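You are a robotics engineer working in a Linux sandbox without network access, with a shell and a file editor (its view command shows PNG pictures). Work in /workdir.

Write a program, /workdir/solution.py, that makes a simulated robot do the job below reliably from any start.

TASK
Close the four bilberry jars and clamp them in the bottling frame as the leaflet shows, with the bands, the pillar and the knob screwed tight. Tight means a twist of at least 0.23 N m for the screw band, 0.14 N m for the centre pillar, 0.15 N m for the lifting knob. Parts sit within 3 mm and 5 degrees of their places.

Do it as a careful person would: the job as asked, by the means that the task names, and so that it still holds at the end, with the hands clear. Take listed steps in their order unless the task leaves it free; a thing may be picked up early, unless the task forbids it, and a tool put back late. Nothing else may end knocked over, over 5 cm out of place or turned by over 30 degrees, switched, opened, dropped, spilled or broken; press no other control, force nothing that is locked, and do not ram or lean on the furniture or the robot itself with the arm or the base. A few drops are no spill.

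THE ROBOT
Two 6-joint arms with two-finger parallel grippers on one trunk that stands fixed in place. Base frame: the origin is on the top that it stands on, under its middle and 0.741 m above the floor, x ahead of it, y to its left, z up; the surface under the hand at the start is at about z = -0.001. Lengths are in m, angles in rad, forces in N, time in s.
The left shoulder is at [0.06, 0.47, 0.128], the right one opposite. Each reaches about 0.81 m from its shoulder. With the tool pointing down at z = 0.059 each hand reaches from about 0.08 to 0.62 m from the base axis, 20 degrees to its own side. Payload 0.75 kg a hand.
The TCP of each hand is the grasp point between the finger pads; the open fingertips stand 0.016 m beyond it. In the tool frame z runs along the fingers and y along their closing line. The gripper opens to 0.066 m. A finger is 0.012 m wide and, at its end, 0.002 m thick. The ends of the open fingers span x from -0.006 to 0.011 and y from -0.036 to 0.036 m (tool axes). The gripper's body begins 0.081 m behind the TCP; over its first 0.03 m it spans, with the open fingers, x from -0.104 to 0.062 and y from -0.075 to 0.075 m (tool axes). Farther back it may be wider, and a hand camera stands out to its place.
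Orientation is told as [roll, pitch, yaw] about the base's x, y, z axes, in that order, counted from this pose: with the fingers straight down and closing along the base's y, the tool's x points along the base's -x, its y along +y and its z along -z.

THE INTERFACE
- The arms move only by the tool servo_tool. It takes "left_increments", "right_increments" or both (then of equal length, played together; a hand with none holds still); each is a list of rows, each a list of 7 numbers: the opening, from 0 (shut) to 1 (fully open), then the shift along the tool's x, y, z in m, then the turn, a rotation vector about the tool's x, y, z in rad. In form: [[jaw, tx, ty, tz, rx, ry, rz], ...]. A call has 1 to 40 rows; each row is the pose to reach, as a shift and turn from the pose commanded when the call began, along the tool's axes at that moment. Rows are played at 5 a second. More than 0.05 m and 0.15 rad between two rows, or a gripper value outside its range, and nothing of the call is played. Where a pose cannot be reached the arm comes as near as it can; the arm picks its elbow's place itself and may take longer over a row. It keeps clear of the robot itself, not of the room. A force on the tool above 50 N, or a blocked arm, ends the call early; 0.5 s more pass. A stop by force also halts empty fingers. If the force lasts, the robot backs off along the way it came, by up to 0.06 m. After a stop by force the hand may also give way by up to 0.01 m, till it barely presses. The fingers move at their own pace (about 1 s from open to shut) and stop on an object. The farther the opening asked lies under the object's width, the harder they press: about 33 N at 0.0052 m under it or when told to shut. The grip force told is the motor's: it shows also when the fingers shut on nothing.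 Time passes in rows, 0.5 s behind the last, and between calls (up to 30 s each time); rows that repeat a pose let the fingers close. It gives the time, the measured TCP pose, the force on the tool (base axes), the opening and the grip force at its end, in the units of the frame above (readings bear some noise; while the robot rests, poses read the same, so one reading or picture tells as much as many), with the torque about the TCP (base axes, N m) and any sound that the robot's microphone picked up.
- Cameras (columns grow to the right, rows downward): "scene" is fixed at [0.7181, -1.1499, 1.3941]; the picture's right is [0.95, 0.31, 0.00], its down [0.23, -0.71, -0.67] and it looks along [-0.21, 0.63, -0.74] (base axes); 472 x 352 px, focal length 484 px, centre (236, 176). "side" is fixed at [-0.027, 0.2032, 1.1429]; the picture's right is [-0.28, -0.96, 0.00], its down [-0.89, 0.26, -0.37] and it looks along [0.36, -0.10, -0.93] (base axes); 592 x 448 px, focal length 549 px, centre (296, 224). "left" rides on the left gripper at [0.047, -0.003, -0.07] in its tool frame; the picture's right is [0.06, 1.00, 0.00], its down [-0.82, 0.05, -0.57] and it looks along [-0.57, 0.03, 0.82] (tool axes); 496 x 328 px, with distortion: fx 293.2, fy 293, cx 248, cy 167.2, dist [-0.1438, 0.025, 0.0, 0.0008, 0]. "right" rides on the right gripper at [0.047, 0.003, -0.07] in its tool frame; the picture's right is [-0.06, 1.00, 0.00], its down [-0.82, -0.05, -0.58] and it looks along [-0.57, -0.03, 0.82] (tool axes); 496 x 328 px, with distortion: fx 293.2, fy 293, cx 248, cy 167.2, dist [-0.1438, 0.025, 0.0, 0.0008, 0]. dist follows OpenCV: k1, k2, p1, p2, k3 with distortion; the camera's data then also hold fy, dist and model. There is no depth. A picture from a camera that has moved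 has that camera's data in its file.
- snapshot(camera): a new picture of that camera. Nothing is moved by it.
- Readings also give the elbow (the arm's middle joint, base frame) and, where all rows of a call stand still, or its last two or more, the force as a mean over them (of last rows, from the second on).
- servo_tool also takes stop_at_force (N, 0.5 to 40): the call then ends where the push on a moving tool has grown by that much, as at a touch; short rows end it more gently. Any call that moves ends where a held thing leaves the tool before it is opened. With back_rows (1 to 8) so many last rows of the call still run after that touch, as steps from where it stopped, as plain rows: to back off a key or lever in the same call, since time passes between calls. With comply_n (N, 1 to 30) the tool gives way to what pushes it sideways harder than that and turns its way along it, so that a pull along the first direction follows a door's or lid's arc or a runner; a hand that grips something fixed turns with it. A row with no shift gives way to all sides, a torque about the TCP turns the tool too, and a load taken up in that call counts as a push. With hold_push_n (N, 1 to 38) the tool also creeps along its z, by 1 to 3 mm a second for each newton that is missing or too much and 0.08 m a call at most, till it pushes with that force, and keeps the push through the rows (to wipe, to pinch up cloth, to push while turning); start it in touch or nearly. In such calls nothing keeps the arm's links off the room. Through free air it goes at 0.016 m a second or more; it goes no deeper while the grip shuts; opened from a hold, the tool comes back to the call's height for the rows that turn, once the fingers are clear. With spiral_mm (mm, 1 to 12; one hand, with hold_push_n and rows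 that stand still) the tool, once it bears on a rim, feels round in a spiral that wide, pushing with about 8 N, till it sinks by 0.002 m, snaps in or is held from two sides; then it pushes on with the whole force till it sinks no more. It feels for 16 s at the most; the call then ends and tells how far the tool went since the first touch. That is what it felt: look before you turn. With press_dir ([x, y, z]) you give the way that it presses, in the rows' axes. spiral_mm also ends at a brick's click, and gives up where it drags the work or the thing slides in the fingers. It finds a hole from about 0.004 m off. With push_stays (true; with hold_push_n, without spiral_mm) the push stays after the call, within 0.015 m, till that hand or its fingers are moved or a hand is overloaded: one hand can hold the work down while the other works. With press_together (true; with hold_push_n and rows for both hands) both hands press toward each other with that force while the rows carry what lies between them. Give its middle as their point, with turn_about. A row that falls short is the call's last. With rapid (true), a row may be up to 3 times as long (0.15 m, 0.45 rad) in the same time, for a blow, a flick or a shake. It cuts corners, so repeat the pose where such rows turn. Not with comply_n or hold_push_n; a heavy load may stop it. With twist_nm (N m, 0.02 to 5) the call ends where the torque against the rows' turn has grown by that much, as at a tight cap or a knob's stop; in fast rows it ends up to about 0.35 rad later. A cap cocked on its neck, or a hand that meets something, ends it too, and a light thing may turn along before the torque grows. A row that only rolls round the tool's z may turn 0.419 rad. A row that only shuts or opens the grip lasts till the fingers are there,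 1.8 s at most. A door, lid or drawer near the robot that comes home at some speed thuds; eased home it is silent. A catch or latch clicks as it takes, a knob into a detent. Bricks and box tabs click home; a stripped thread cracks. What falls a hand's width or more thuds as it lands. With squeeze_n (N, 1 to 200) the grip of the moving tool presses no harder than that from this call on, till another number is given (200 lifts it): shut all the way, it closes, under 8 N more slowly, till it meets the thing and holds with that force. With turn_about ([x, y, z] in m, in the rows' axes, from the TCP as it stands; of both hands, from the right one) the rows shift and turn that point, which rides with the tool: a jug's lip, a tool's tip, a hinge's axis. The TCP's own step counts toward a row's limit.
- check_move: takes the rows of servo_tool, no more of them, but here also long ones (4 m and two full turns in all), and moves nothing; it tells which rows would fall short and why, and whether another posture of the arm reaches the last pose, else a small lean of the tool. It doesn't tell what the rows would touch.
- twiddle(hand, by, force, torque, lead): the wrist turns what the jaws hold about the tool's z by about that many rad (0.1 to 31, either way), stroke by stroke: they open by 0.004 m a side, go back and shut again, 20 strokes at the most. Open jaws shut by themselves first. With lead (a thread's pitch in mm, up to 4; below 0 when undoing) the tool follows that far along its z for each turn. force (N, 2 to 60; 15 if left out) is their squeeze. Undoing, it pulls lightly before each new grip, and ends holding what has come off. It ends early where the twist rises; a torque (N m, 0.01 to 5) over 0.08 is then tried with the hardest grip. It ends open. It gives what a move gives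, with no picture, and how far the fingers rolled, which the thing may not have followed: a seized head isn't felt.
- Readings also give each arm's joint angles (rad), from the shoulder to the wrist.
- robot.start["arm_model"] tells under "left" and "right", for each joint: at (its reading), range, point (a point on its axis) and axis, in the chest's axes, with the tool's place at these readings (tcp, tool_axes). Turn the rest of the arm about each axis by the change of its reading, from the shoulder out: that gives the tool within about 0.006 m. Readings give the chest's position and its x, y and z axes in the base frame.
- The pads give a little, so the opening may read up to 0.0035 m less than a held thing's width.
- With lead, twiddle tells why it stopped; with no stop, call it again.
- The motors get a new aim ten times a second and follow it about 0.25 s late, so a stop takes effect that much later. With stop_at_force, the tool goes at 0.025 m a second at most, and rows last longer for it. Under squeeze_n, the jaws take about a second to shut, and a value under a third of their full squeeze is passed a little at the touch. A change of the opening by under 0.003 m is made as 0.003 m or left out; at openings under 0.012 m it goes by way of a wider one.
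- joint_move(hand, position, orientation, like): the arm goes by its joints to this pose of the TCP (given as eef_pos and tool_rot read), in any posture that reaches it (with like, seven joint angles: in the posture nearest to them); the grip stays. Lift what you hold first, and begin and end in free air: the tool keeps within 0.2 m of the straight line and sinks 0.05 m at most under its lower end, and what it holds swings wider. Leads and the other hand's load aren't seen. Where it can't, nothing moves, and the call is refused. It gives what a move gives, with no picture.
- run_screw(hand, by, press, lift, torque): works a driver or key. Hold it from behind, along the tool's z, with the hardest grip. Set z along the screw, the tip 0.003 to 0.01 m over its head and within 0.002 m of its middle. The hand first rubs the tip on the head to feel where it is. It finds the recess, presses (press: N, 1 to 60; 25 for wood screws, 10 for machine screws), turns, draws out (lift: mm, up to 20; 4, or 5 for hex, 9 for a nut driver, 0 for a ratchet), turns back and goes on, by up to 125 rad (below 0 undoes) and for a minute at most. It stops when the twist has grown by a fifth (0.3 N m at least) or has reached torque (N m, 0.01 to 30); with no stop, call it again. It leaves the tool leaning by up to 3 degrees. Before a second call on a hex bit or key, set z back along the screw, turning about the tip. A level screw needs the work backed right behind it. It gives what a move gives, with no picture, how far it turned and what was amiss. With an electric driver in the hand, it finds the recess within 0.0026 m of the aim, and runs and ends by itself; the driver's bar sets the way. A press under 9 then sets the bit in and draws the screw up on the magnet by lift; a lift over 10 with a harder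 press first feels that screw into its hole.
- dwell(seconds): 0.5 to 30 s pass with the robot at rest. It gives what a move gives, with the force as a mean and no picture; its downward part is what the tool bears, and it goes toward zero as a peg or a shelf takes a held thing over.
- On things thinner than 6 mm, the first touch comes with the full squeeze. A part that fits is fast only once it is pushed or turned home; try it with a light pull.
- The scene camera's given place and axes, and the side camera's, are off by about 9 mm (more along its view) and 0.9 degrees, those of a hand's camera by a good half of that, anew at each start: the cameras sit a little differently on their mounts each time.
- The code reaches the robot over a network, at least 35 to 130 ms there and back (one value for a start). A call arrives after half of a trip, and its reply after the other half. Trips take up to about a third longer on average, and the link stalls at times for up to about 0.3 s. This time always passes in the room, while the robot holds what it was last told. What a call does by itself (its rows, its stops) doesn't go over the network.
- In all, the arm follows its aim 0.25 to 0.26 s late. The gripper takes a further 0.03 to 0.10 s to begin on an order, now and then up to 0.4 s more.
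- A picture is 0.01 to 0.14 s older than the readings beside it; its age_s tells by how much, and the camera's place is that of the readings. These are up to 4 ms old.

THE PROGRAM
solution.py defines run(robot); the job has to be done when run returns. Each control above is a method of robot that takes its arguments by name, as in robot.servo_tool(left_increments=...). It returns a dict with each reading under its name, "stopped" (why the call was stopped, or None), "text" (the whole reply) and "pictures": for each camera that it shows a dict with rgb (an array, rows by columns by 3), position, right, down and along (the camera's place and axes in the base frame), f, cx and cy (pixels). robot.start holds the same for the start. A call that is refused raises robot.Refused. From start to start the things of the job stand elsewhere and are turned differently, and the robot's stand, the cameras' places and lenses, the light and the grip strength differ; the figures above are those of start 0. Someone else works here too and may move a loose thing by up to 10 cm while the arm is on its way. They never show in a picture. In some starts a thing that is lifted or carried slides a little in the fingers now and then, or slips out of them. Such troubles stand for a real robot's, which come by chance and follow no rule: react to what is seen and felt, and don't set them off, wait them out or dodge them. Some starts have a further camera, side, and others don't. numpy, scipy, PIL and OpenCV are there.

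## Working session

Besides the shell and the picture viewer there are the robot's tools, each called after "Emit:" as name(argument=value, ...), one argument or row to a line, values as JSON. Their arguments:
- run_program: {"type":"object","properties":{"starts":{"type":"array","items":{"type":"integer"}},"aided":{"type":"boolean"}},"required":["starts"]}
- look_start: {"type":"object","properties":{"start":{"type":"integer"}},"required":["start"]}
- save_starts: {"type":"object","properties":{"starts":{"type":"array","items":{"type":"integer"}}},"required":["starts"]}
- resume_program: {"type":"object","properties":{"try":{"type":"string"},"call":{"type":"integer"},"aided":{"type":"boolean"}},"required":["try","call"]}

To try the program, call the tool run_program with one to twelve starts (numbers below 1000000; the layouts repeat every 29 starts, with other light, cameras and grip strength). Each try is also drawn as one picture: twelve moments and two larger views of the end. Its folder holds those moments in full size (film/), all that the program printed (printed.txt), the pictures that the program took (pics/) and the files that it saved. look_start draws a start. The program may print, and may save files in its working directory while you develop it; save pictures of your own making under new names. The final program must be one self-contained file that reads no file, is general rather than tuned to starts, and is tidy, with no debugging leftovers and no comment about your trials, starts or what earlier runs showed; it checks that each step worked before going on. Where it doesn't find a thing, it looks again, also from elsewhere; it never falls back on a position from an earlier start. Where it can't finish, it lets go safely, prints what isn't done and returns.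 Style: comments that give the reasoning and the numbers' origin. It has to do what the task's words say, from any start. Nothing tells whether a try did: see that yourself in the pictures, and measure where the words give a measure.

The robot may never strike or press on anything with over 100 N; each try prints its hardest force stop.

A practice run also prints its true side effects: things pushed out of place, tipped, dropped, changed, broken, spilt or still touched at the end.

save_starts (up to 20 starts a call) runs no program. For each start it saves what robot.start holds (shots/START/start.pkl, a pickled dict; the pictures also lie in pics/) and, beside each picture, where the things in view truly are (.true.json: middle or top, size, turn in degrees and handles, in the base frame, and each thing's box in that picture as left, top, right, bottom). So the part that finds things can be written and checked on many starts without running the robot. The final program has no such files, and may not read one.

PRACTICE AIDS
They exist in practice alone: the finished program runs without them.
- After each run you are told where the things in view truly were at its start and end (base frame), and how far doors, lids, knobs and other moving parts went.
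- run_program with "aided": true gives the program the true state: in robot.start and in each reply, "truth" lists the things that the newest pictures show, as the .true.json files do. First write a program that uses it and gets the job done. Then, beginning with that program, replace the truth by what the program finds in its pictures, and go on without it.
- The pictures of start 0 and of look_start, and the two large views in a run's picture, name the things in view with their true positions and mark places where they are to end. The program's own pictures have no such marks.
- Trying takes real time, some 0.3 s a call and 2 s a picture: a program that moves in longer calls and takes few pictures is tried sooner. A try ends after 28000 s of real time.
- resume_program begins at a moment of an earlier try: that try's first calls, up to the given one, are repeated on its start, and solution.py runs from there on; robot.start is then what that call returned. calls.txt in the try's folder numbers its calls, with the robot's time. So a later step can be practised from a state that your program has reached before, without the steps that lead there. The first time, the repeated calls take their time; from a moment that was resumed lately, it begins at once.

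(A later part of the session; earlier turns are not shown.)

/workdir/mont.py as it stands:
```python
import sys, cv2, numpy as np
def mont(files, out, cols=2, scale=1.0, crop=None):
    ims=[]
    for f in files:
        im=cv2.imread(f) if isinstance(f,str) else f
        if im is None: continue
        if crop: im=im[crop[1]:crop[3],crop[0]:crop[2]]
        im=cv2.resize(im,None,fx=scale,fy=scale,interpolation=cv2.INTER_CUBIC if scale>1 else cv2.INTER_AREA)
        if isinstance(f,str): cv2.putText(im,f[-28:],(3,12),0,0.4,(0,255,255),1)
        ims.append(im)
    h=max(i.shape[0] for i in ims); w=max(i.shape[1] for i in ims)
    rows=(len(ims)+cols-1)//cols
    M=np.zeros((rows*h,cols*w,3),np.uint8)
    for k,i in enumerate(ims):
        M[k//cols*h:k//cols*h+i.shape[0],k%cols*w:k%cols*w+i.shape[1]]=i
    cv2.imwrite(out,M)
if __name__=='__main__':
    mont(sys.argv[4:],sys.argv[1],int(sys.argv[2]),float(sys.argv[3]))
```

View /tmp/crock.png

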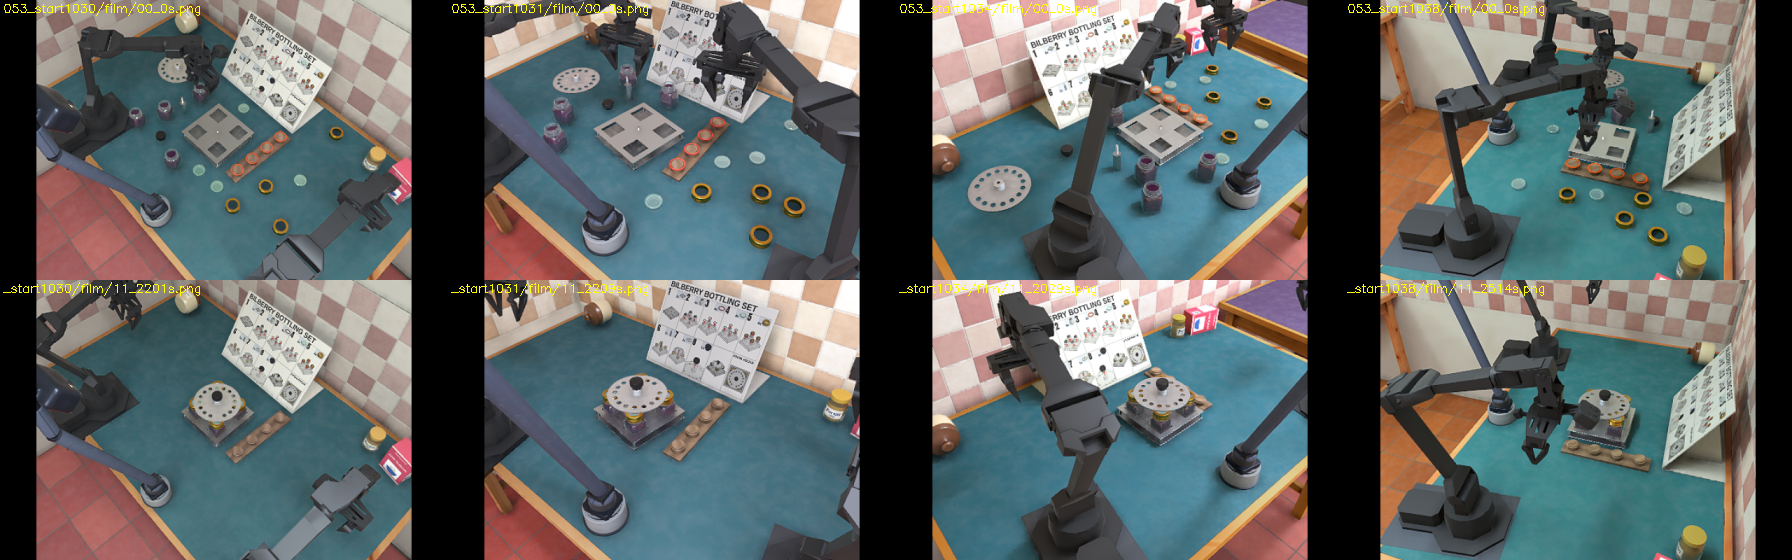

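Emit:
run_program(
  starts=[1040,1041,1042,1043,1044,1045,1046,1047,1048,1049,1050,1051],
)

```text
start 1040: the program ran to its end; ended at 2173 s after 1063 calls; force stops 0; side effects: none; picture: runs/054_start1040/film.png
truly, at the start (base frame, m): bottling frame middle [0.358, 0.054, 0.02], turned -90.0 degrees; bilberry jar middle [0.309, 0.239, 0.037], turned 173.0 degrees; sealing ring middle [0.294, -0.12, 0.023], turned -89.0 degrees; glass disc middle [0.148, -0.168, 0.003], turned 137.0 degrees; bilberry jar middle [0.152, 0.361, 0.037], turned 134.0 degrees; sealing ring middle [0.368, -0.118, 0.023], turned -89.0 degrees; glass disc middle [0.191, 0.004, 0.003], turned -137.0 degrees; bilberry jar middle [0.509, 0.14, 0.037], turned 115.0 degrees; sealing ring middle [0.442, -0.117, 0.023], turned -89.0 degrees; glass disc middle [0.673, -0.28, 0.003], turned 14.0 degrees; bilberry jar middle [0.445, 0.308, 0.037], turned -19.0 degrees; sealing ring middle [0.516, -0.115, 0.023], turned -89.0 degrees; glass disc middle [0.34, -0.228, 0.003], turned -70.0 degrees; keeper plate middle [0.439, 0.507, 0.008], turned -15.0 degrees; screw band middle [0.277, -0.397, 0.007], turned -72.0 degrees; screw band middle [0.503, -0.442, 0.007], turned -119.0 degrees
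truly, at the end (base frame, m): bottling frame middle [0.358, 0.055, 0.02], turned -90.0 degrees; bilberry jar middle [0.413, 0.111, 0.044], turned 89.0 degrees; sealing ring middle [0.301, 0.11, 0.083], turned 50.0 degrees; glass disc middle [0.414, -0.001, 0.084], turned 106.0 degrees; bilberry jar middle [0.414, -0.001, 0.044], turned -90.0 degrees; sealing ring middle [0.414, -0.001, 0.084], turned -1.0 degrees; glass disc middle [0.414, 0.112, 0.084], turned -140.0 degrees; bilberry jar middle [0.302, -0.001, 0.044], turned 89.0 degrees; sealing ring middle [0.302, -0.002, 0.083], turned -1.0 degrees; glass disc middle [0.301, 0.111, 0.084], turned 61.0 degrees; bilberry jar middle [0.301, 0.11, 0.044], turned -90.0 degrees; sealing ring middle [0.414, 0.111, 0.083], turned -120.0 degrees; glass disc middle [0.302, -0.001, 0.084], turned -56.0 degrees; keeper plate middle [0.357, 0.055, 0.105], turned -107.0 degrees; screw band middle [0.302, -0.001, 0.082], turned -32.0 degrees; screw band middle [0.413, 0.111, 0.082], turned -40.0 degrees
The screw band is tight: 0.38 N m after 2.0 turns.
The screw band is tight: 0.33 N m after 2.1 turns.
The screw band is tight: 0.33 N m after 2.0 turns.
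The screw band is tight: 0.38 N m after 2.0 turns.
The centre pillar is tight: 0.21 N m after 3.0 turns.
The lifting knob is tight: 0.21 N m after 6.0 turns.

start 1041: the program ran to its end; ended at 2115 s after 1059 calls; force stops 0; side effects: none; picture: runs/054_start1041/film.png
truly, at the start (base frame, m): bottling frame middle [0.39, 0.033, 0.021], turned -97.0 degrees; bilberry jar middle [0.197, 0.359, 0.038], turned -70.0 degrees; sealing ring middle [0.297, -0.14, 0.024], turned -87.0 degrees; glass disc middle [0.163, -0.336, 0.004], turned -143.0 degrees; bilberry jar middle [0.45, 0.225, 0.038], turned -116.0 degrees; sealing ring middle [0.371, -0.136, 0.024], turned -87.0 degrees; glass disc middle [0.079, -0.166, 0.004], turned -47.0 degrees; bilberry jar middle [0.145, 0.234, 0.038], turned -150.0 degrees; sealing ring middle [0.445, -0.131, 0.024], turned -87.0 degrees; glass disc middle [0.508, -0.218, 0.004], turned 86.0 degrees; bilberry jar middle [0.316, 0.216, 0.038], turned 113.0 degrees; sealing ring middle [0.519, -0.127, 0.024], turned -87.0 degrees; glass disc middle [0.228, -0.252, 0.004], turned 93.0 degrees; keeper plate middle [0.394, 0.438, 0.009], turned -64.0 degrees; screw band middle [0.165, -0.166, 0.008], turned 13.0 degrees; screw band middle [0.575, -0.29, 0.008], turned 82.0 degrees
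truly, at the end (base frame, m): bottling frame middle [0.39, 0.033, 0.021], turned -97.0 degrees; bilberry jar middle [0.438, -0.03, 0.045], turned 82.0 degrees; sealing ring middle [0.452, 0.082, 0.085], turned 51.0 degrees; glass disc middle [0.326, -0.016, 0.085], turned -128.0 degrees; bilberry jar middle [0.341, 0.096, 0.045], turned -98.0 degrees; sealing ring middle [0.341, 0.096, 0.085], turned 16.0 degrees; glass disc middle [0.452, 0.082, 0.085], turned -6.0 degrees; bilberry jar middle [0.327, -0.016, 0.045], turned 172.0 degrees; sealing ring middle [0.327, -0.016, 0.085], turned -16.0 degrees; glass disc middle [0.341, 0.096, 0.085], turned 102.0 degrees; bilberry jar middle [0.452, 0.081, 0.045], turned 82.0 degrees; sealing ring middle [0.438, -0.031, 0.085], turned 149.0 degrees; glass disc middle [0.438, -0.031, 0.085], turned 87.0 degrees; keeper plate middle [0.39, 0.032, 0.106], turned -143.0 degrees; screw band middle [0.327, -0.016, 0.084], turned -25.0 degrees; screw band middle [0.452, 0.081, 0.084], turned -45.0 degrees
Trying again, because the fingers did not close properly on the sealing ring.
The screw band is tight: 0.39 N m after 2.1 turns.
The screw band is tight: 0.41 N m after 2.0 turns.
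The screw band is tight: 0.39 N m after 2.0 turns.
Trying again, because the screw band is not where it was.
The screw band is tight: 0.38 N m after 2.0 turns.
The centre pillar is tight: 0.20 N m after 3.0 turns.
The lifting knob is tight: 0.21 N m after 6.0 turns.

start 1042: the program ran to its end; ended at 2527 s after 1159 calls; force stops 0; side effects: none; picture: runs/054_start1042/film.png
truly, at the start (base frame, m): bottling frame middle [0.189, 0.164, 0.022], turned -104.0 degrees; bilberry jar middle [0.205, 0.437, 0.039], turned -119.0 degrees; sealing ring middle [0.112, 0.0, 0.025], turned -101.0 degrees; glass disc middle [-0.045, 0.098, 0.005], turned -7.0 degrees; bilberry jar middle [0.025, 0.171, 0.039], turned 179.0 degrees; sealing ring middle [0.185, -0.014, 0.025], turned -101.0 degrees; glass disc middle [-0.106, 0.037, 0.005], turned -14.0 degrees; bilberry jar middle [-0.058, 0.244, 0.039], turned 3.0 degrees; sealing ring middle [0.257, -0.027, 0.025], turned -101.0 degrees; glass disc middle [0.096, -0.137, 0.005], turned 156.0 degrees; bilberry jar middle [0.428, 0.354, 0.039], turned 73.0 degrees; sealing ring middle [0.33, -0.041, 0.025], turned -101.0 degrees; glass disc middle [0.149, -0.311, 0.005], turned -15.0 degrees; keeper plate middle [0.326, 0.646, 0.01], turned 63.0 degrees; screw band middle [-0.021, -0.181, 0.009], turned 77.0 degrees; screw band middle [0.15, -0.237, 0.009], turned 83.0 degrees
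truly, at the end (base frame, m): bottling frame middle [0.188, 0.164, 0.022], turned -104.0 degrees; bilberry jar middle [0.256, 0.205, 0.046], turned -105.0 degrees; sealing ring middle [0.147, 0.231, 0.086], turned -147.0 degrees; glass disc middle [0.12, 0.123, 0.086], turned -173.0 degrees; bilberry jar middle [0.23, 0.096, 0.046], turned -105.0 degrees; sealing ring middle [0.256, 0.205, 0.086], turned -133.0 degrees; glass disc middle [0.147, 0.232, 0.086], turned 105.0 degrees; bilberry jar middle [0.147, 0.232, 0.046], turned -15.0 degrees; sealing ring middle [0.121, 0.123, 0.086], turned -165.0 degrees; glass disc middle [0.256, 0.205, 0.086], turned -178.0 degrees; bilberry jar middle [0.121, 0.123, 0.046], turned -15.0 degrees; sealing ring middle [0.23, 0.096, 0.086], turned 34.0 degrees; glass disc middle [0.23, 0.097, 0.086], turned 136.0 degrees; keeper plate middle [0.188, 0.164, 0.107], turned -73.0 degrees; screw band middle [0.256, 0.205, 0.085], turned 102.0 degrees; screw band middle [0.23, 0.096, 0.085], turned 130.0 degrees
The screw band is tight: 0.33 N m after 2.0 turns.
The screw band is tight: 0.39 N m after 2.0 turns.
The screw band is tight: 0.38 N m after 2.0 turns.
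The screw band is tight: 0.36 N m after 2.0 turns.
The centre pillar is tight: 0.22 N m after 3.0 turns.
The lifting knob is tight: 0.22 N m after 6.0 turns.

start 1043: the program ran to its end; ended at 2008 s after 1003 calls; force stops 0; side effects: none; picture: runs/054_start1043/film.png
truly, at the start (base frame, m): bottling frame middle [0.363, 0.138, 0.017], turned 159.0 degrees; bilberry jar middle [0.423, 0.294, 0.035], turned -10.0 degrees; sealing ring middle [0.28, -0.029, 0.02], turned -101.0 degrees; glass disc middle [0.367, -0.149, 0.0], turned -7.0 degrees; bilberry jar middle [0.223, 0.319, 0.035], turned 164.0 degrees; sealing ring middle [0.353, -0.042, 0.02], turned -101.0 degrees; glass disc middle [0.108, -0.003, 0.0], turned 79.0 degrees; bilberry jar middle [0.532, 0.153, 0.035], turned 2.0 degrees; sealing ring middle [0.426, -0.056, 0.02], turned -101.0 degrees; glass disc middle [0.174, -0.272, 0.0], turned -131.0 degrees; bilberry jar middle [0.536, 0.394, 0.035], turned 9.0 degrees; sealing ring middle [0.498, -0.069, 0.02], turned -101.0 degrees; glass disc middle [0.312, -0.315, 0.0], turned -76.0 degrees; keeper plate middle [0.375, 0.48, 0.005], turned 141.0 degrees; screw band middle [0.278, -0.145, 0.004], turned 86.0 degrees; screw band middle [0.595, -0.293, 0.004], turned 165.0 degrees
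truly, at the end (base frame, m): bottling frame middle [0.361, 0.139, 0.017], turned 159.0 degrees; bilberry jar middle [0.329, 0.212, 0.042], turned -23.0 degrees; sealing ring middle [0.329, 0.212, 0.081], turned -132.0 degrees; glass disc middle [0.433, 0.171, 0.082], turned 67.0 degrees; bilberry jar middle [0.289, 0.107, 0.042], turned 157.0 degrees; sealing ring middle [0.434, 0.171, 0.081], turned 32.0 degrees; glass disc middle [0.328, 0.212, 0.082], turned 62.0 degrees; bilberry jar middle [0.393, 0.067, 0.042], turned 67.0 degrees; sealing ring middle [0.393, 0.067, 0.081], turned 40.0 degrees; glass disc middle [0.393, 0.067, 0.082], turned 2.0 degrees; bilberry jar middle [0.434, 0.171, 0.042], turned -22.0 degrees; sealing ring middle [0.289, 0.107, 0.081], turned -160.0 degrees; glass disc middle [0.288, 0.107, 0.082], turned -35.0 degrees; keeper plate middle [0.361, 0.14, 0.103], turned 128.0 degrees; screw band middle [0.393, 0.067, 0.08], turned 123.0 degrees; screw band middle [0.434, 0.171, 0.08], turned -110.0 degrees
The screw band is tight: 0.35 N m after 2.1 turns.
The screw band is tight: 0.46 N m after 2.0 turns.
The screw band is tight: 0.39 N m after 2.0 turns.
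The screw band is tight: 0.37 N m after 2.0 turns.
The centre pillar is tight: 0.20 N m after 3.0 turns.
The lifting knob is tight: 0.21 N m after 6.0 turns.

start 1044: the program ran to its end; ended at 2128 s after 1082 calls; force stops 0; side effects: none; picture: runs/054_start1044/film.png
truly, at the start (base frame, m): bottling frame middle [0.336, 0.044, 0.022], turned -77.0 degrees; bilberry jar middle [0.097, 0.101, 0.039], turned -65.0 degrees; sealing ring middle [0.311, -0.131, 0.025], turned -82.0 degrees; glass disc middle [0.398, -0.201, 0.005], turned -79.0 degrees; bilberry jar middle [0.37, 0.318, 0.039], turned 172.0 degrees; sealing ring middle [0.384, -0.12, 0.025], turned -82.0 degrees; glass disc middle [0.136, -0.07, 0.005], turned -42.0 degrees; bilberry jar middle [0.463, 0.28, 0.039], turned -136.0 degrees; sealing ring middle [0.458, -0.109, 0.025], turned -82.0 degrees; glass disc middle [0.35, -0.382, 0.005], turned -72.0 degrees; bilberry jar middle [0.172, 0.299, 0.039], turned -47.0 degrees; sealing ring middle [0.531, -0.099, 0.025], turned -82.0 degrees; glass disc middle [0.551, -0.341, 0.005], turned -145.0 degrees; keeper plate middle [0.283, 0.486, 0.01], turned 81.0 degrees; screw band middle [0.438, -0.327, 0.009], turned 119.0 degrees; screw band middle [0.172, -0.173, 0.009], turned -28.0 degrees
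truly, at the end (base frame, m): bottling frame middle [0.336, 0.043, 0.022], turned -77.0 degrees; bilberry jar middle [0.294, -0.025, 0.046], turned -77.0 degrees; sealing ring middle [0.378, 0.11, 0.086], turned 40.0 degrees; glass disc middle [0.295, -0.024, 0.086], turned -94.0 degrees; bilberry jar middle [0.269, 0.085, 0.046], turned 103.0 degrees; sealing ring middle [0.403, 0.001, 0.086], turned -86.0 degrees; glass disc middle [0.377, 0.111, 0.086], turned -15.0 degrees; bilberry jar middle [0.403, 0.0, 0.046], turned -167.0 degrees; sealing ring middle [0.295, -0.024, 0.086], turned -40.0 degrees; glass disc middle [0.402, 0.0, 0.086], turned -48.0 degrees; bilberry jar middle [0.378, 0.11, 0.046], turned -77.0 degrees; sealing ring middle [0.268, 0.085, 0.086], turned -173.0 degrees; glass disc middle [0.268, 0.085, 0.086], turned -87.0 degrees; keeper plate middle [0.335, 0.043, 0.107], turned 3.0 degrees; screw band middle [0.403, 0.0, 0.085], turned 137.0 degrees; screw band middle [0.294, -0.025, 0.085], turned 164.0 degrees
Trying again, because the glass disc slipped out of the fingers.
The screw band is tight: 0.41 N m after 2.4 turns.
The screw band is tight: 0.34 N m after 2.1 turns.
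The screw band is tight: 0.36 N m after 2.0 turns.
Trying again, because the screw band is not where it was.
The screw band is tight: 0.39 N m after 2.0 turns.
The centre pillar is tight: 0.20 N m after 3.0 turns.
The lifting knob is tight: 0.24 N m after 6.0 turns.

start 1045: the program ran to its end; ended at 2078 s after 992 calls; force stops 0; side effects: none; picture: runs/054_start1045/film.png
truly, at the start (base frame, m): bottling frame middle [0.236, 0.095, 0.018], turned -171.0 degrees; bilberry jar middle [0.396, 0.354, 0.036], turned -115.0 degrees; sealing ring middle [0.233, -0.083, 0.021], turned -97.0 degrees; glass disc middle [0.119, -0.07, 0.001], turned 112.0 degrees; bilberry jar middle [0.195, 0.328, 0.036], turned 53.0 degrees; sealing ring middle [0.306, -0.092, 0.021], turned -97.0 degrees; glass disc middle [0.213, -0.21, 0.001], turned -129.0 degrees; bilberry jar middle [0.509, 0.389, 0.036], turned 122.0 degrees; sealing ring middle [0.38, -0.1, 0.021], turned -97.0 degrees; glass disc middle [0.482, -0.021, 0.001], turned -20.0 degrees; bilberry jar middle [0.429, 0.221, 0.036], turned 69.0 degrees; sealing ring middle [0.453, -0.109, 0.021], turned -97.0 degrees; glass disc middle [0.399, -0.357, 0.001], turned -169.0 degrees; keeper plate middle [0.522, 0.566, 0.006], turned -168.0 degrees; screw band middle [0.321, -0.183, 0.005], turned -98.0 degrees; screw band middle [0.249, -0.342, 0.005], turned -133.0 degrees
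truly, at the end (base frame, m): bottling frame middle [0.236, 0.096, 0.018], turned -171.0 degrees; bilberry jar middle [0.282, 0.16, 0.043], turned -172.0 degrees; glass disc middle [0.283, 0.16, 0.083], turned 129.0 degrees; bilberry jar middle [0.172, 0.142, 0.043], turned 8.0 degrees; glass disc middle [0.19, 0.031, 0.083], turned -111.0 degrees; bilberry jar middle [0.3, 0.049, 0.043], turned 8.0 degrees; glass disc middle [0.171, 0.142, 0.083], turned 8.0 degrees; bilberry jar middle [0.19, 0.031, 0.043], turned 8.0 degrees; glass disc middle [0.301, 0.049, 0.083], turned -134.0 degrees; keeper plate middle [0.236, 0.096, 0.104], turned 99.0 degrees; screw band middle [0.19, 0.031, 0.081], turned -94.0 degrees; screw band middle [0.3, 0.049, 0.081], turned -37.0 degrees; screw band middle [0.172, 0.142, 0.081], turned 4.0 degrees; screw band middle [0.282, 0.16, 0.081], turned 86.0 degrees; centre pillar middle [0.236, 0.096, 0.077], turned -40.0 degrees; lifting knob middle [0.236, 0.096, 0.129], turned -56.0 degrees
Trying again, because the jar needs another grip.
Trying again, because the jar is not where it was.
The screw band is tight: 0.37 N m after 2.0 turns.
The screw band is tight: 0.37 N m after 2.0 turns.
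The screw band is tight: 0.33 N m after 2.0 turns.
The screw band is tight: 0.33 N m after 2.1 turns.
The centre pillar is tight: 0.25 N m after 3.0 turns.
The lifting knob is tight: 0.21 N m after 6.0 turns.

start 1046: the program ran to its end; ended at 2190 s after 1051 calls; force stops 0; side effects: none; picture: runs/054_start1046/film.png
truly, at the start (base frame, m): bottling frame middle [0.362, -0.022, 0.014], turned -75.0 degrees; bilberry jar middle [0.137, 0.062, 0.031], turned 15.0 degrees; sealing ring middle [0.324, -0.185, 0.017], turned -81.0 degrees; glass disc middle [0.223, -0.193, -0.003], turned -38.0 degrees; bilberry jar middle [0.421, 0.236, 0.031], turned 3.0 degrees; sealing ring middle [0.397, -0.174, 0.017], turned -81.0 degrees; glass disc middle [0.519, 0.018, -0.003], turned -141.0 degrees; bilberry jar middle [0.131, 0.181, 0.031], turned 29.0 degrees; sealing ring middle [0.47, -0.162, 0.017], turned -81.0 degrees; glass disc middle [0.149, -0.081, -0.003], turned 21.0 degrees; bilberry jar middle [0.263, 0.19, 0.031], turned 161.0 degrees; sealing ring middle [0.544, -0.151, 0.017], turned -81.0 degrees; glass disc middle [0.328, -0.292, -0.003], turned -149.0 degrees; keeper plate middle [0.26, 0.434, 0.002], turned 109.0 degrees; screw band middle [0.581, -0.427, 0.001], turned 65.0 degrees; screw band middle [0.482, -0.476, 0.001], turned -90.0 degrees
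truly, at the end (base frame, m): bottling frame middle [0.362, -0.022, 0.014], turned -75.0 degrees; bilberry jar middle [0.431, -0.061, 0.038], turned -76.0 degrees; sealing ring middle [0.43, -0.061, 0.077], turned -22.0 degrees; glass disc middle [0.294, 0.018, 0.078], turned -41.0 degrees; bilberry jar middle [0.402, 0.047, 0.038], turned -76.0 degrees; sealing ring middle [0.293, 0.017, 0.077], turned 10.0 degrees; glass disc middle [0.401, 0.046, 0.078], turned -166.0 degrees; bilberry jar middle [0.323, -0.09, 0.038], turned 15.0 degrees; sealing ring middle [0.323, -0.09, 0.077], turned -36.0 degrees; glass disc middle [0.431, -0.061, 0.078], turned -11.0 degrees; bilberry jar middle [0.294, 0.018, 0.038], turned 104.0 degrees; sealing ring middle [0.402, 0.047, 0.077], turned -16.0 degrees; glass disc middle [0.323, -0.089, 0.078], turned -122.0 degrees; keeper plate middle [0.362, -0.021, 0.099], turned 170.0 degrees; screw band middle [0.294, 0.018, 0.076], turned 117.0 degrees; screw band middle [0.323, -0.09, 0.076], turned -37.0 degrees
The screw band is tight: 0.42 N m after 2.0 turns.
The screw band is tight: 0.35 N m after 2.0 turns.
The screw band is tight: 0.37 N m after 2.0 turns.
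Trying again, because the screw band does not go in.
The screw band is tight: 0.39 N m after 2.0 turns.
The centre pillar is tight: 0.25 N m after 3.0 turns.
The lifting knob is tight: 0.22 N m after 6.0 turns.

start 1047: the program ran to its end; ended at 1892 s after 917 calls; force stops 0; side effects: none; picture: runs/054_start1047/film.png
truly, at the start (base frame, m): bottling frame middle [0.335, -0.011, 0.02], turned -80.0 degrees; bilberry jar middle [0.489, 0.127, 0.037], turned 119.0 degrees; sealing ring middle [0.299, -0.171, 0.023], turned -85.0 degrees; glass disc middle [0.255, -0.293, 0.003], turned 96.0 degrees; bilberry jar middle [0.242, 0.157, 0.037], turned -122.0 degrees; sealing ring middle [0.372, -0.164, 0.023], turned -85.0 degrees; glass disc middle [0.617, -0.392, 0.003], turned -39.0 degrees; bilberry jar middle [0.193, 0.251, 0.037], turned 6.0 degrees; sealing ring middle [0.446, -0.158, 0.023], turned -85.0 degrees; glass disc middle [0.347, -0.399, 0.003], turned 118.0 degrees; bilberry jar middle [0.392, 0.298, 0.037], turned -22.0 degrees; sealing ring middle [0.52, -0.152, 0.023], turned -85.0 degrees; glass disc middle [0.505, -0.053, 0.003], turned 34.0 degrees; keeper plate middle [0.269, 0.506, 0.008], turned -171.0 degrees; screw band middle [0.44, -0.312, 0.007], turned 63.0 degrees; screw band middle [0.253, -0.427, 0.007], turned -73.0 degrees
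truly, at the end (base frame, m): bottling frame middle [0.333, -0.009, 0.02], turned -80.0 degrees; bilberry jar middle [0.288, -0.074, 0.044], turned 100.0 degrees; sealing ring middle [0.288, -0.074, 0.084], turned 155.0 degrees; glass disc middle [0.288, -0.074, 0.084], turned 109.0 degrees; bilberry jar middle [0.378, 0.056, 0.044], turned -170.0 degrees; sealing ring middle [0.399, -0.054, 0.084], turned -11.0 degrees; glass disc middle [0.268, 0.036, 0.084], turned 18.0 degrees; bilberry jar middle [0.268, 0.036, 0.044], turned 10.0 degrees; sealing ring middle [0.268, 0.036, 0.084], turned -15.0 degrees; glass disc middle [0.399, -0.054, 0.084], turned 149.0 degrees; bilberry jar middle [0.399, -0.054, 0.044], turned -80.0 degrees; sealing ring middle [0.378, 0.055, 0.084], turned -145.0 degrees; glass disc middle [0.378, 0.055, 0.084], turned 5.0 degrees; keeper plate middle [0.333, -0.008, 0.105], turned 95.0 degrees; screw band middle [0.288, -0.074, 0.083], turned 99.0 degrees; screw band middle [0.268, 0.036, 0.083], turned -35.0 degrees
The screw band is tight: 0.35 N m after 2.0 turns.
The screw band is tight: 0.39 N m after 2.0 turns.
The screw band is tight: 0.41 N m after 2.0 turns.
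The screw band is tight: 0.42 N m after 2.0 turns.
The centre pillar is tight: 0.21 N m after 3.0 turns.
The lifting knob is tight: 0.23 N m after 6.0 turns.

start 1048: the program ran to its end; ended at 2143 s after 1063 calls; force stops 0; side effects: none; picture: runs/054_start1048/film.png
truly, at the start (base frame, m): bottling frame middle [0.18, 0.089, 0.02], turned -91.0 degrees; bilberry jar middle [0.532, 0.18, 0.038], turned -91.0 degrees; sealing ring middle [0.27, -0.113, 0.023], turned -97.0 degrees; glass disc middle [0.237, -0.284, 0.003], turned -38.0 degrees; bilberry jar middle [0.331, 0.282, 0.038], turned -76.0 degrees; sealing ring middle [0.343, -0.121, 0.023], turned -97.0 degrees; glass disc middle [0.455, -0.425, 0.003], turned -20.0 degrees; bilberry jar middle [0.339, -0.013, 0.038], turned 69.0 degrees; sealing ring middle [0.417, -0.13, 0.023], turned -97.0 degrees; glass disc middle [0.293, -0.369, 0.003], turned -89.0 degrees; bilberry jar middle [0.441, 0.245, 0.038], turned 53.0 degrees; sealing ring middle [0.49, -0.139, 0.023], turned -97.0 degrees; glass disc middle [0.149, -0.123, 0.003], turned -22.0 degrees; keeper plate middle [0.415, 0.5, 0.008], turned 115.0 degrees; screw band middle [0.6, -0.406, 0.007], turned -172.0 degrees; screw band middle [0.424, -0.312, 0.007], turned 76.0 degrees
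truly, at the end (base frame, m): bottling frame middle [0.179, 0.09, 0.02], turned -91.0 degrees; bilberry jar middle [0.122, 0.036, 0.045], turned 178.0 degrees; sealing ring middle [0.124, 0.148, 0.084], turned -72.0 degrees; glass disc middle [0.122, 0.035, 0.085], turned -8.0 degrees; bilberry jar middle [0.236, 0.145, 0.045], turned -92.0 degrees; sealing ring middle [0.122, 0.035, 0.084], turned 38.0 degrees; glass disc middle [0.125, 0.147, 0.085], turned 55.0 degrees; bilberry jar middle [0.234, 0.033, 0.045], turned 89.0 degrees; sealing ring middle [0.234, 0.033, 0.084], turned -13.0 degrees; glass disc middle [0.234, 0.033, 0.085], turned -48.0 degrees; bilberry jar middle [0.124, 0.147, 0.045], turned -2.0 degrees; sealing ring middle [0.237, 0.146, 0.084], turned 142.0 degrees; glass disc middle [0.237, 0.145, 0.085], turned -5.0 degrees; keeper plate middle [0.179, 0.09, 0.106], turned 23.0 degrees; screw band middle [0.236, 0.145, 0.083], turned 178.0 degrees; screw band middle [0.234, 0.033, 0.083], turned 111.0 degrees
Trying again, because the sealing ring sits askew.
Trying again, because the glass disc slipped out of the fingers.
The screw band is tight: 0.35 N m after 2.0 turns.
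The screw band is tight: 0.40 N m after 2.0 turns.
The screw band is tight: 0.38 N m after 2.0 turns.
The screw band is tight: 0.40 N m after 2.0 turns.
The centre pillar is tight: 0.20 N m after 3.0 turns.
The lifting knob is tight: 0.21 N m after 6.0 turns.

start 1049: the program ran to its end; ended at 2259 s after 1073 calls; force stops 0; side effects: none; picture: runs/054_start1049/film.png
truly, at the start (base frame, m): bottling frame middle [0.293, 0.127, 0.015], turned -95.0 degrees; bilberry jar middle [0.117, 0.165, 0.033], turned 148.0 degrees; sealing ring middle [0.221, -0.027, 0.018], turned -93.0 degrees; glass disc middle [0.522, -0.207, -0.002], turned 57.0 degrees; bilberry jar middle [0.334, 0.405, 0.033], turned 160.0 degrees; sealing ring middle [0.295, -0.031, 0.018], turned -93.0 degrees; glass disc middle [0.265, -0.114, -0.002], turned 140.0 degrees; bilberry jar middle [0.131, -0.06, 0.033], turned 126.0 degrees; sealing ring middle [0.369, -0.035, 0.018], turned -93.0 degrees; glass disc middle [0.332, -0.339, -0.002], turned 1.0 degrees; bilberry jar middle [0.404, 0.321, 0.033], turned 90.0 degrees; sealing ring middle [0.443, -0.039, 0.018], turned -93.0 degrees; glass disc middle [0.278, -0.249, -0.002], turned -2.0 degrees; keeper plate middle [0.321, 0.606, 0.003], turned -132.0 degrees; screw band middle [0.449, -0.335, 0.002], turned -58.0 degrees; screw band middle [0.158, -0.187, 0.002], turned -45.0 degrees
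truly, at the end (base frame, m): bottling frame middle [0.292, 0.129, 0.015], turned -94.0 degrees; bilberry jar middle [0.351, 0.18, 0.04], turned 176.0 degrees; sealing ring middle [0.351, 0.18, 0.079], turned -155.0 degrees; glass disc middle [0.24, 0.188, 0.08], turned 147.0 degrees; bilberry jar middle [0.239, 0.188, 0.04], turned 86.0 degrees; sealing ring middle [0.239, 0.188, 0.079], turned -139.0 degrees; glass disc middle [0.351, 0.18, 0.08], turned 151.0 degrees; bilberry jar middle [0.344, 0.069, 0.04], turned 85.0 degrees; sealing ring middle [0.232, 0.076, 0.079], turned -108.0 degrees; glass disc middle [0.232, 0.076, 0.08], turned 47.0 degrees; bilberry jar middle [0.232, 0.076, 0.04], turned 175.0 degrees; sealing ring middle [0.344, 0.069, 0.079], turned 85.0 degrees; glass disc middle [0.344, 0.069, 0.08], turned 12.0 degrees; keeper plate middle [0.291, 0.129, 0.101], turned 99.0 degrees; screw band middle [0.344, 0.069, 0.078], turned 37.0 degrees; screw band middle [0.232, 0.076, 0.078], turned -26.0 degrees
Trying again, because the jar is not where it was.
Trying again, because the sealing ring sits askew.
Trying again, because the fingers did not close properly on the sealing ring.
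The screw band is tight: 0.49 N m after 2.0 turns.
The screw band is tight: 0.37 N m after 2.0 turns.
The screw band is tight: 0.37 N m after 2.0 turns.
The screw band is tight: 0.33 N m after 2.0 turns.
The centre pillar is tight: 0.20 N m after 3.0 turns.
The lifting knob is tight: 0.25 N m after 6.1 turns.

start 1050: the program ran to its end; ended at 2274 s after 1102 calls; force stops 0; side effects: none; picture: runs/054_start1050/film.png
truly, at the start (base frame, m): bottling frame middle [0.347, 0.08, 0.013], turned -87.0 degrees; bilberry jar middle [0.389, 0.38, 0.031], turned 142.0 degrees; sealing ring middle [0.305, -0.086, 0.016], turned -87.0 degrees; glass disc middle [0.226, -0.077, -0.004], turned -106.0 degrees; bilberry jar middle [0.125, 0.17, 0.031], turned -173.0 degrees; sealing ring middle [0.379, -0.083, 0.016], turned -87.0 degrees; glass disc middle [0.33, -0.169, -0.004], turned -103.0 degrees; bilberry jar middle [0.511, 0.142, 0.031], turned -165.0 degrees; sealing ring middle [0.453, -0.08, 0.016], turned -87.0 degrees; glass disc middle [0.57, -0.271, -0.004], turned 1.0 degrees; bilberry jar middle [0.294, 0.293, 0.031], turned -15.0 degrees; sealing ring middle [0.527, -0.076, 0.016], turned -87.0 degrees; glass disc middle [0.638, -0.146, -0.004], turned -108.0 degrees; keeper plate middle [0.343, 0.608, 0.001], turned -180.0 degrees; screw band middle [0.377, -0.265, 0.0], turned -82.0 degrees; screw band middle [0.158, -0.166, 0.0], turned -131.0 degrees
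truly, at the end (base frame, m): bottling frame middle [0.343, 0.083, 0.013], turned -86.0 degrees; bilberry jar middle [0.395, 0.143, 0.038], turned 93.0 degrees; sealing ring middle [0.395, 0.142, 0.077], turned 36.0 degrees; glass disc middle [0.395, 0.143, 0.078], turned -121.0 degrees; bilberry jar middle [0.284, 0.136, 0.038], turned -177.0 degrees; sealing ring middle [0.402, 0.032, 0.077], turned 36.0 degrees; glass disc middle [0.291, 0.023, 0.078], turned -135.0 degrees; bilberry jar middle [0.402, 0.031, 0.038], turned -177.0 degrees; sealing ring middle [0.29, 0.023, 0.077], turned 22.0 degrees; glass disc middle [0.402, 0.031, 0.078], turned 32.0 degrees; bilberry jar middle [0.291, 0.024, 0.038], turned -87.0 degrees; sealing ring middle [0.283, 0.136, 0.077], turned -66.0 degrees; glass disc middle [0.284, 0.135, 0.078], turned -87.0 degrees; keeper plate middle [0.342, 0.084, 0.099], turned 59.0 degrees; screw band middle [0.284, 0.136, 0.076], turned -32.0 degrees; screw band middle [0.395, 0.143, 0.076], turned -111.0 degrees
Trying again, because the jar is not where it was.
Trying again, because the fingers did not close properly on the sealing ring.
Trying again, because the sealing ring is not where it was.
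Trying again, because the fingers did not close properly on the sealing ring.
Trying again, because the fingers did not close properly on the sealing ring.
The screw band is tight: 0.51 N m after 2.0 turns.
The screw band is tight: 0.35 N m after 2.0 turns.
The screw band is tight: 0.42 N m after 2.0 turns.
The screw band is tight: 0.38 N m after 2.0 turns.
The centre pillar is tight: 0.21 N m after 3.0 turns.
The lifting knob is tight: 0.22 N m after 6.0 turns.

start 1051: the program ran to its end; ended at 1936 s after 975 calls; force stops 1, the hardest at 50 N; side effects: none; picture: runs/054_start1051/film.png
truly, at the start (base frame, m): bottling frame middle [0.321, -0.019, 0.022], turned -82.0 degrees; bilberry jar middle [0.1, 0.241, 0.039], turned 43.0 degrees; sealing ring middle [0.296, -0.191, 0.025], turned -78.0 degrees; glass disc middle [0.427, -0.424, 0.005], turned -169.0 degrees; bilberry jar middle [0.132, 0.073, 0.039], turned 168.0 degrees; sealing ring middle [0.368, -0.175, 0.025], turned -78.0 degrees; glass disc middle [0.526, -0.36, 0.005], turned -5.0 degrees; bilberry jar middle [0.489, 0.014, 0.039], turned 20.0 degrees; sealing ring middle [0.441, -0.159, 0.025], turned -78.0 degrees; glass disc middle [0.117, -0.098, 0.005], turned 155.0 degrees; bilberry jar middle [0.33, 0.216, 0.039], turned -51.0 degrees; sealing ring middle [0.513, -0.144, 0.025], turned -78.0 degrees; glass disc middle [0.507, -0.276, 0.005], turned -94.0 degrees; keeper plate middle [0.326, 0.395, 0.01], turned 91.0 degrees; screw band middle [0.396, -0.28, 0.009], turned -77.0 degrees; screw band middle [0.152, -0.211, 0.009], turned -89.0 degrees
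truly, at the end (base frame, m): bottling frame middle [0.32, -0.018, 0.022], turned -82.0 degrees; bilberry jar middle [0.257, 0.029, 0.046], turned 6.0 degrees; sealing ring middle [0.258, 0.029, 0.085], turned 24.0 degrees; glass disc middle [0.273, -0.082, 0.086], turned -111.0 degrees; bilberry jar middle [0.384, -0.066, 0.046], turned 98.0 degrees; sealing ring middle [0.273, -0.081, 0.085], turned 13.0 degrees; glass disc middle [0.384, -0.066, 0.086], turned 25.0 degrees; bilberry jar middle [0.273, -0.082, 0.046], turned 6.0 degrees; sealing ring middle [0.384, -0.066, 0.085], turned -2.0 degrees; glass disc middle [0.368, 0.045, 0.086], turned -173.0 degrees; bilberry jar middle [0.368, 0.045, 0.046], turned -83.0 degrees; sealing ring middle [0.368, 0.044, 0.085], turned -152.0 degrees; glass disc middle [0.258, 0.029, 0.086], turned -51.0 degrees; keeper plate middle [0.32, -0.018, 0.107], turned 28.0 degrees; screw band middle [0.273, -0.082, 0.084], turned -58.0 degrees; screw band middle [0.384, -0.066, 0.084], turned -127.0 degrees
The screw band is tight: 0.38 N m after 2.0 turns.
The screw band is tight: 0.40 N m after 2.0 turns.
The screw band is tight: 0.40 N m after 2.0 turns.
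The screw band is tight: 0.41 N m after 2.0 turns.
The centre pillar is tight: 0.23 N m after 3.0 turns.
The lifting knob is tight: 0.22 N m after 6.0 turns.
```

```bash
cd /workdir && python3 mont.py /tmp/end054.png 3 0.9 $(for d in runs/054_start*; do ls $d/film/11_*; done)
```

```text
(no output)
```

View /tmp/end054.png

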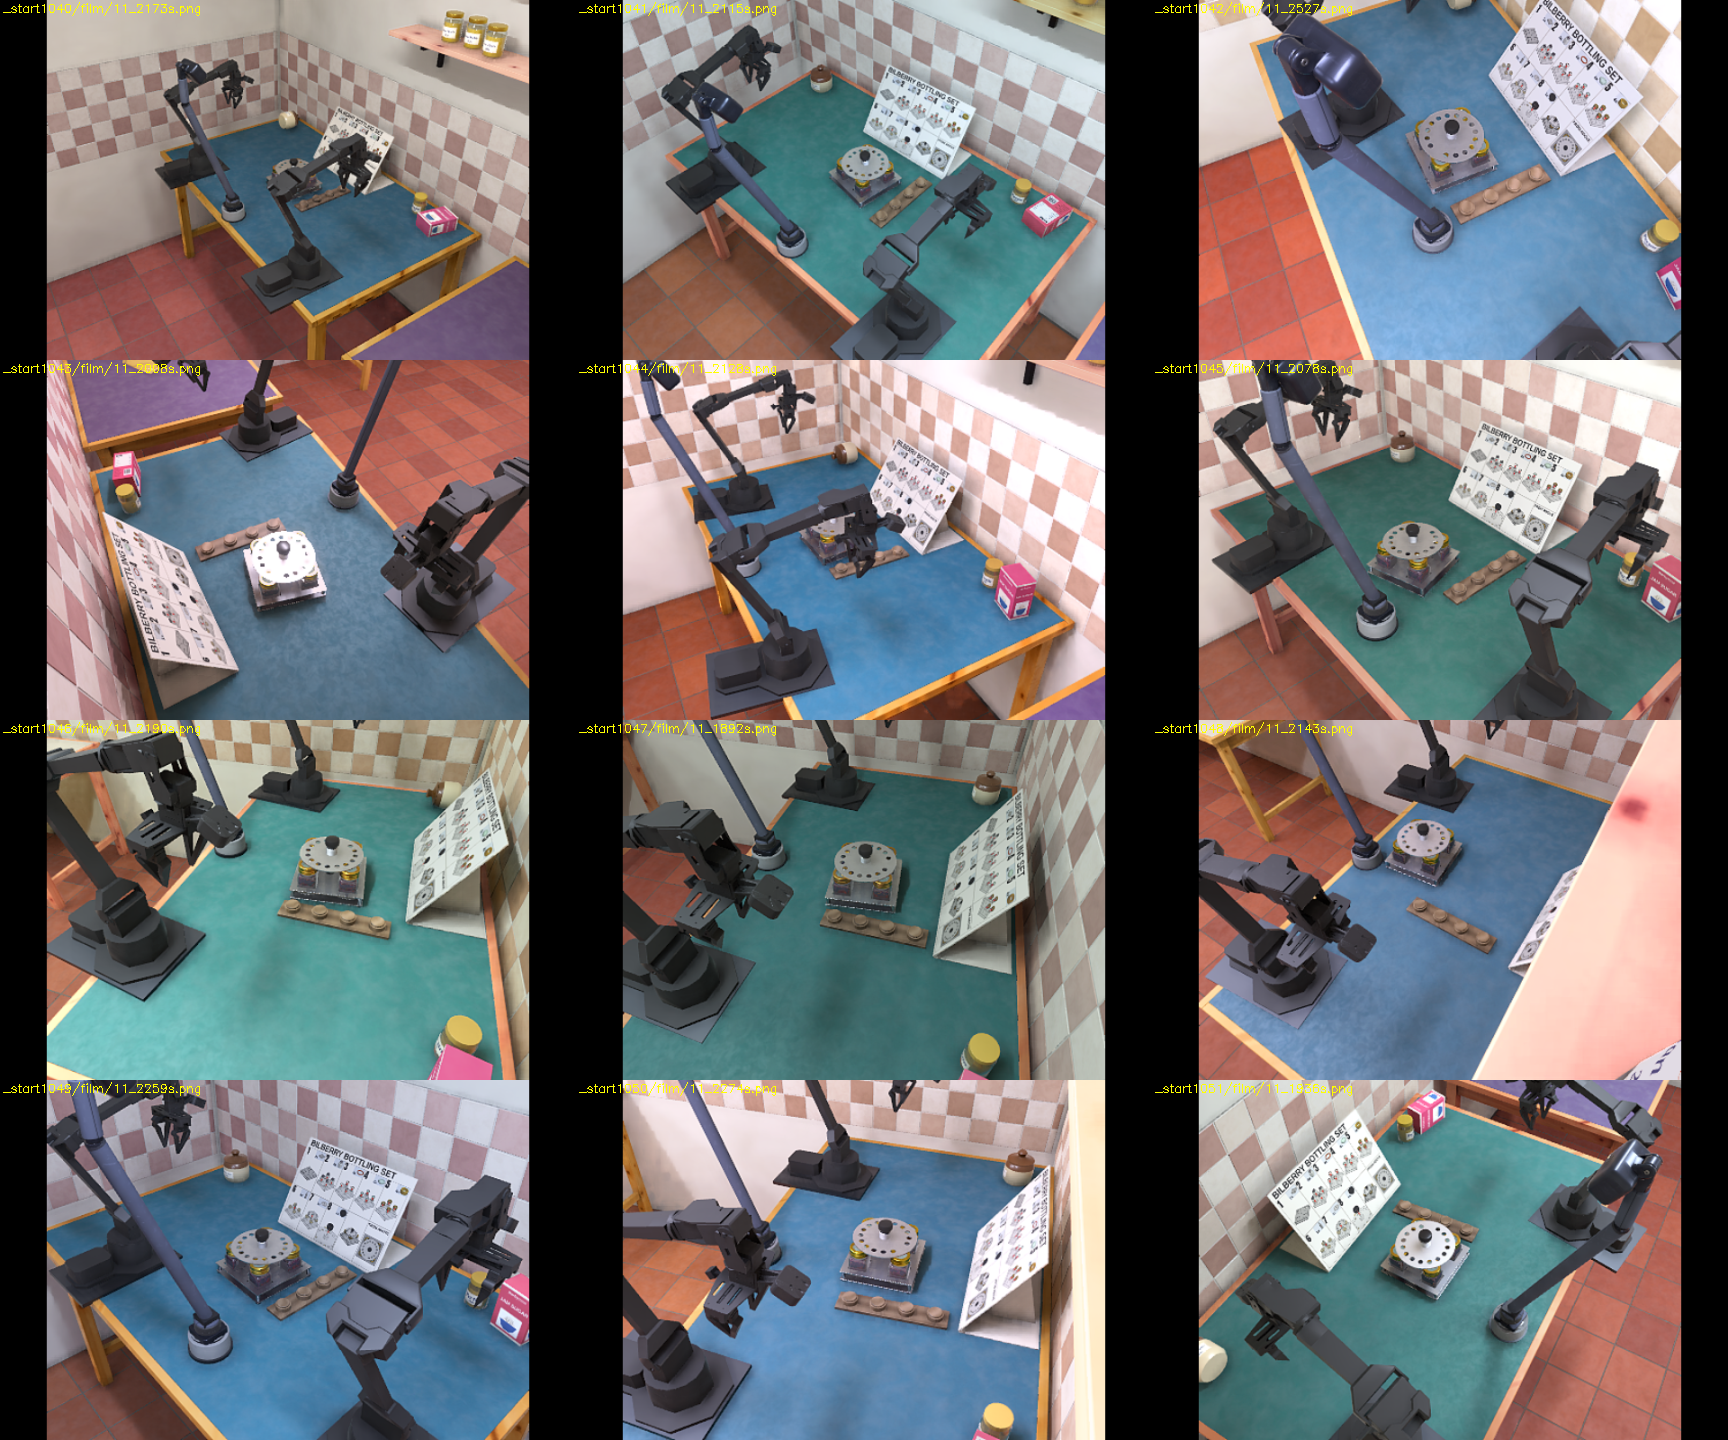

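```bash
cd /workdir && head -5 runs/054_start1051/calls.txt; for d in runs/054_start1051 runs/053_start1036; do echo == $d; grep -n -i -E "force|stop" $d/calls.txt | grep -v -i "stop_at_force" | cut -c1-260 | head -10; done
```

```text
1 0.8 s joint_move
2 3.0 s servo_tool
3 3.7 s joint_move
4 9.9 s servo_tool
5 9.9 s snapshot
== runs/054_start1051
== runs/053_start1036
```

```bash
cd /workdir && ls runs/054_start1044/pics | grep png | tail -8; python3 mont.py /tmp/e1044.png 3 1 $(ls -v runs/054_start1044/pics/*.png | tail -6)
```

```text
858_right.png
860_right.png
883_left.png
885_left.png
893_left.png
938_left.png
940_left.png
950_left.png
```

View /tmp/e1044.png

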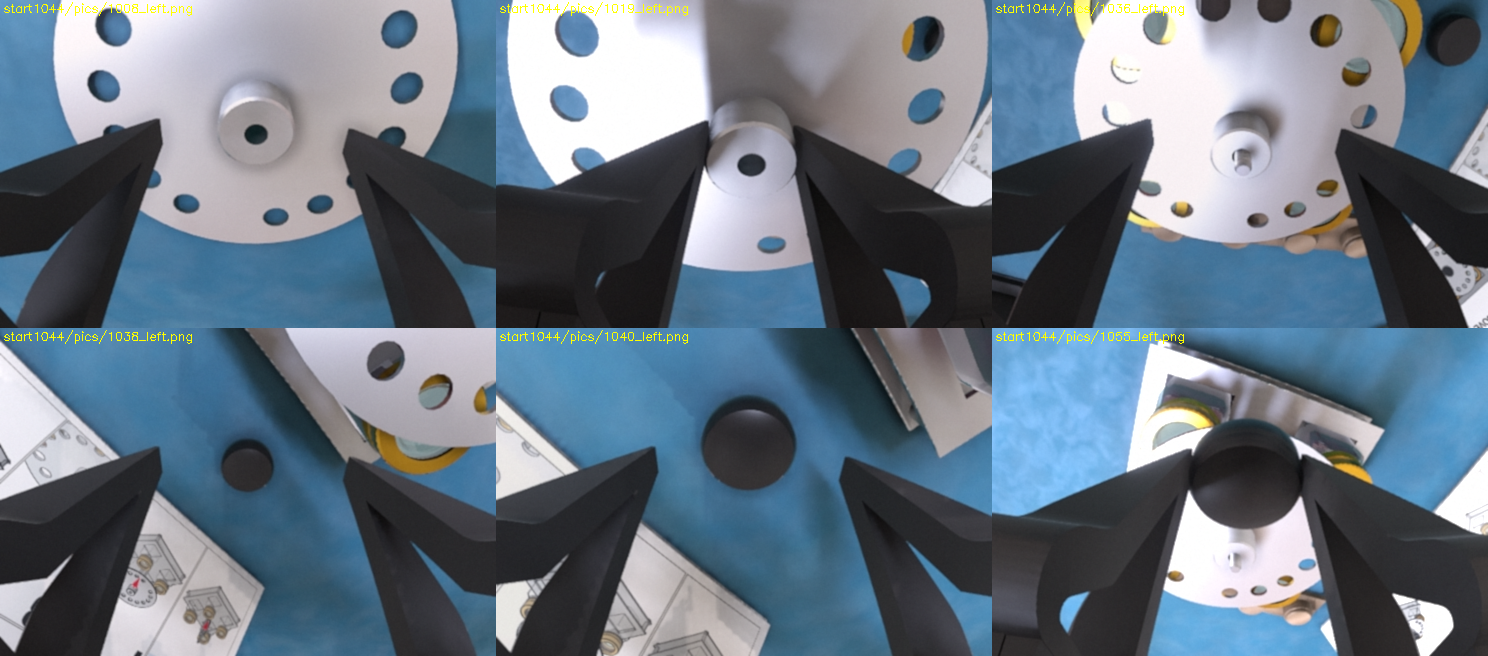

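```bash
cd /workdir && awk '{print $4, $5, $6, $7}' runs/054_start1051/calls.txt | sort | uniq -c; ls src x; cat final.sh mk.sh; grep -n "stopped" solution.py
```

```text
     21 joint_move   
    845 servo_tool   
    109 snapshot   
src:
a_geom.py
b_arm.py
c_shapes.py
d_view.py
e_calib.py
f_find.py
g_scene.py
h_plan.py
i_job.py
j_run.py

x:
base0.py
dev.py
e1.py
e2.py
e3.py
e4.py
e5.py
e6.py
e7.py
e8.py
e9.py
full.py
probe.py
r.py
vis0.py
#!/bin/bash
cat src/*.py | grep -vE "^\s*(if merit > 0.3: )?(log|show|save)\(" > solution.py; python3 -m py_compile solution.py; grep -nE "\b(log|show|save|state)\(" solution.py | grep -v np.log; wc -l solution.py; date
#!/bin/bash
cat src/*.py "$@" > solution.py; python3 -m py_compile solution.py; date
306:        """Commands raw poses, in rows as short as the robot asks. Returns why it stopped early, or None."""
317:            stopped = reply["stopped"] or ("out of reach" if "out of reach" in reply["text"] else None)
318:            if stopped:
321:                return stopped
338:        stopped = self.play(poses + poses[-1:], **options)
339:        if free and not stopped:
341:        return stopped
470:        self.way, self.command_known = np.zeros(6), not reply["stopped"]
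1706:        stopped = arm.roll(np.clip(0.1 * (goal + 0.02 - arm.twist), 0.008, 0.03), 0.01)
1708:        if stopped or most > goal or arm.angles[5] > end:
1745:        stopped = arm.roll(max(rolls[1] - begin, 0), 0.1, fit.pitch, twist_nm=0.12)
1746:        if stopped and turned + arm.angles[5] - begin < 0.6 * whole:
1749:            stopped = None
1750:        twist = tighten(arm, fit.torque) if stopped else 0
1803:            stopped = arm.go(way, **caution)
1805:            if not stopped:
1810:            if "force" in stopped:
1812:            if "robot's body" in stopped and gap_to_trunk(arm.tcp) < 0.15:
1814:        raise Trouble(f"the {arm.name} arm did not get through: {stopped}")
```

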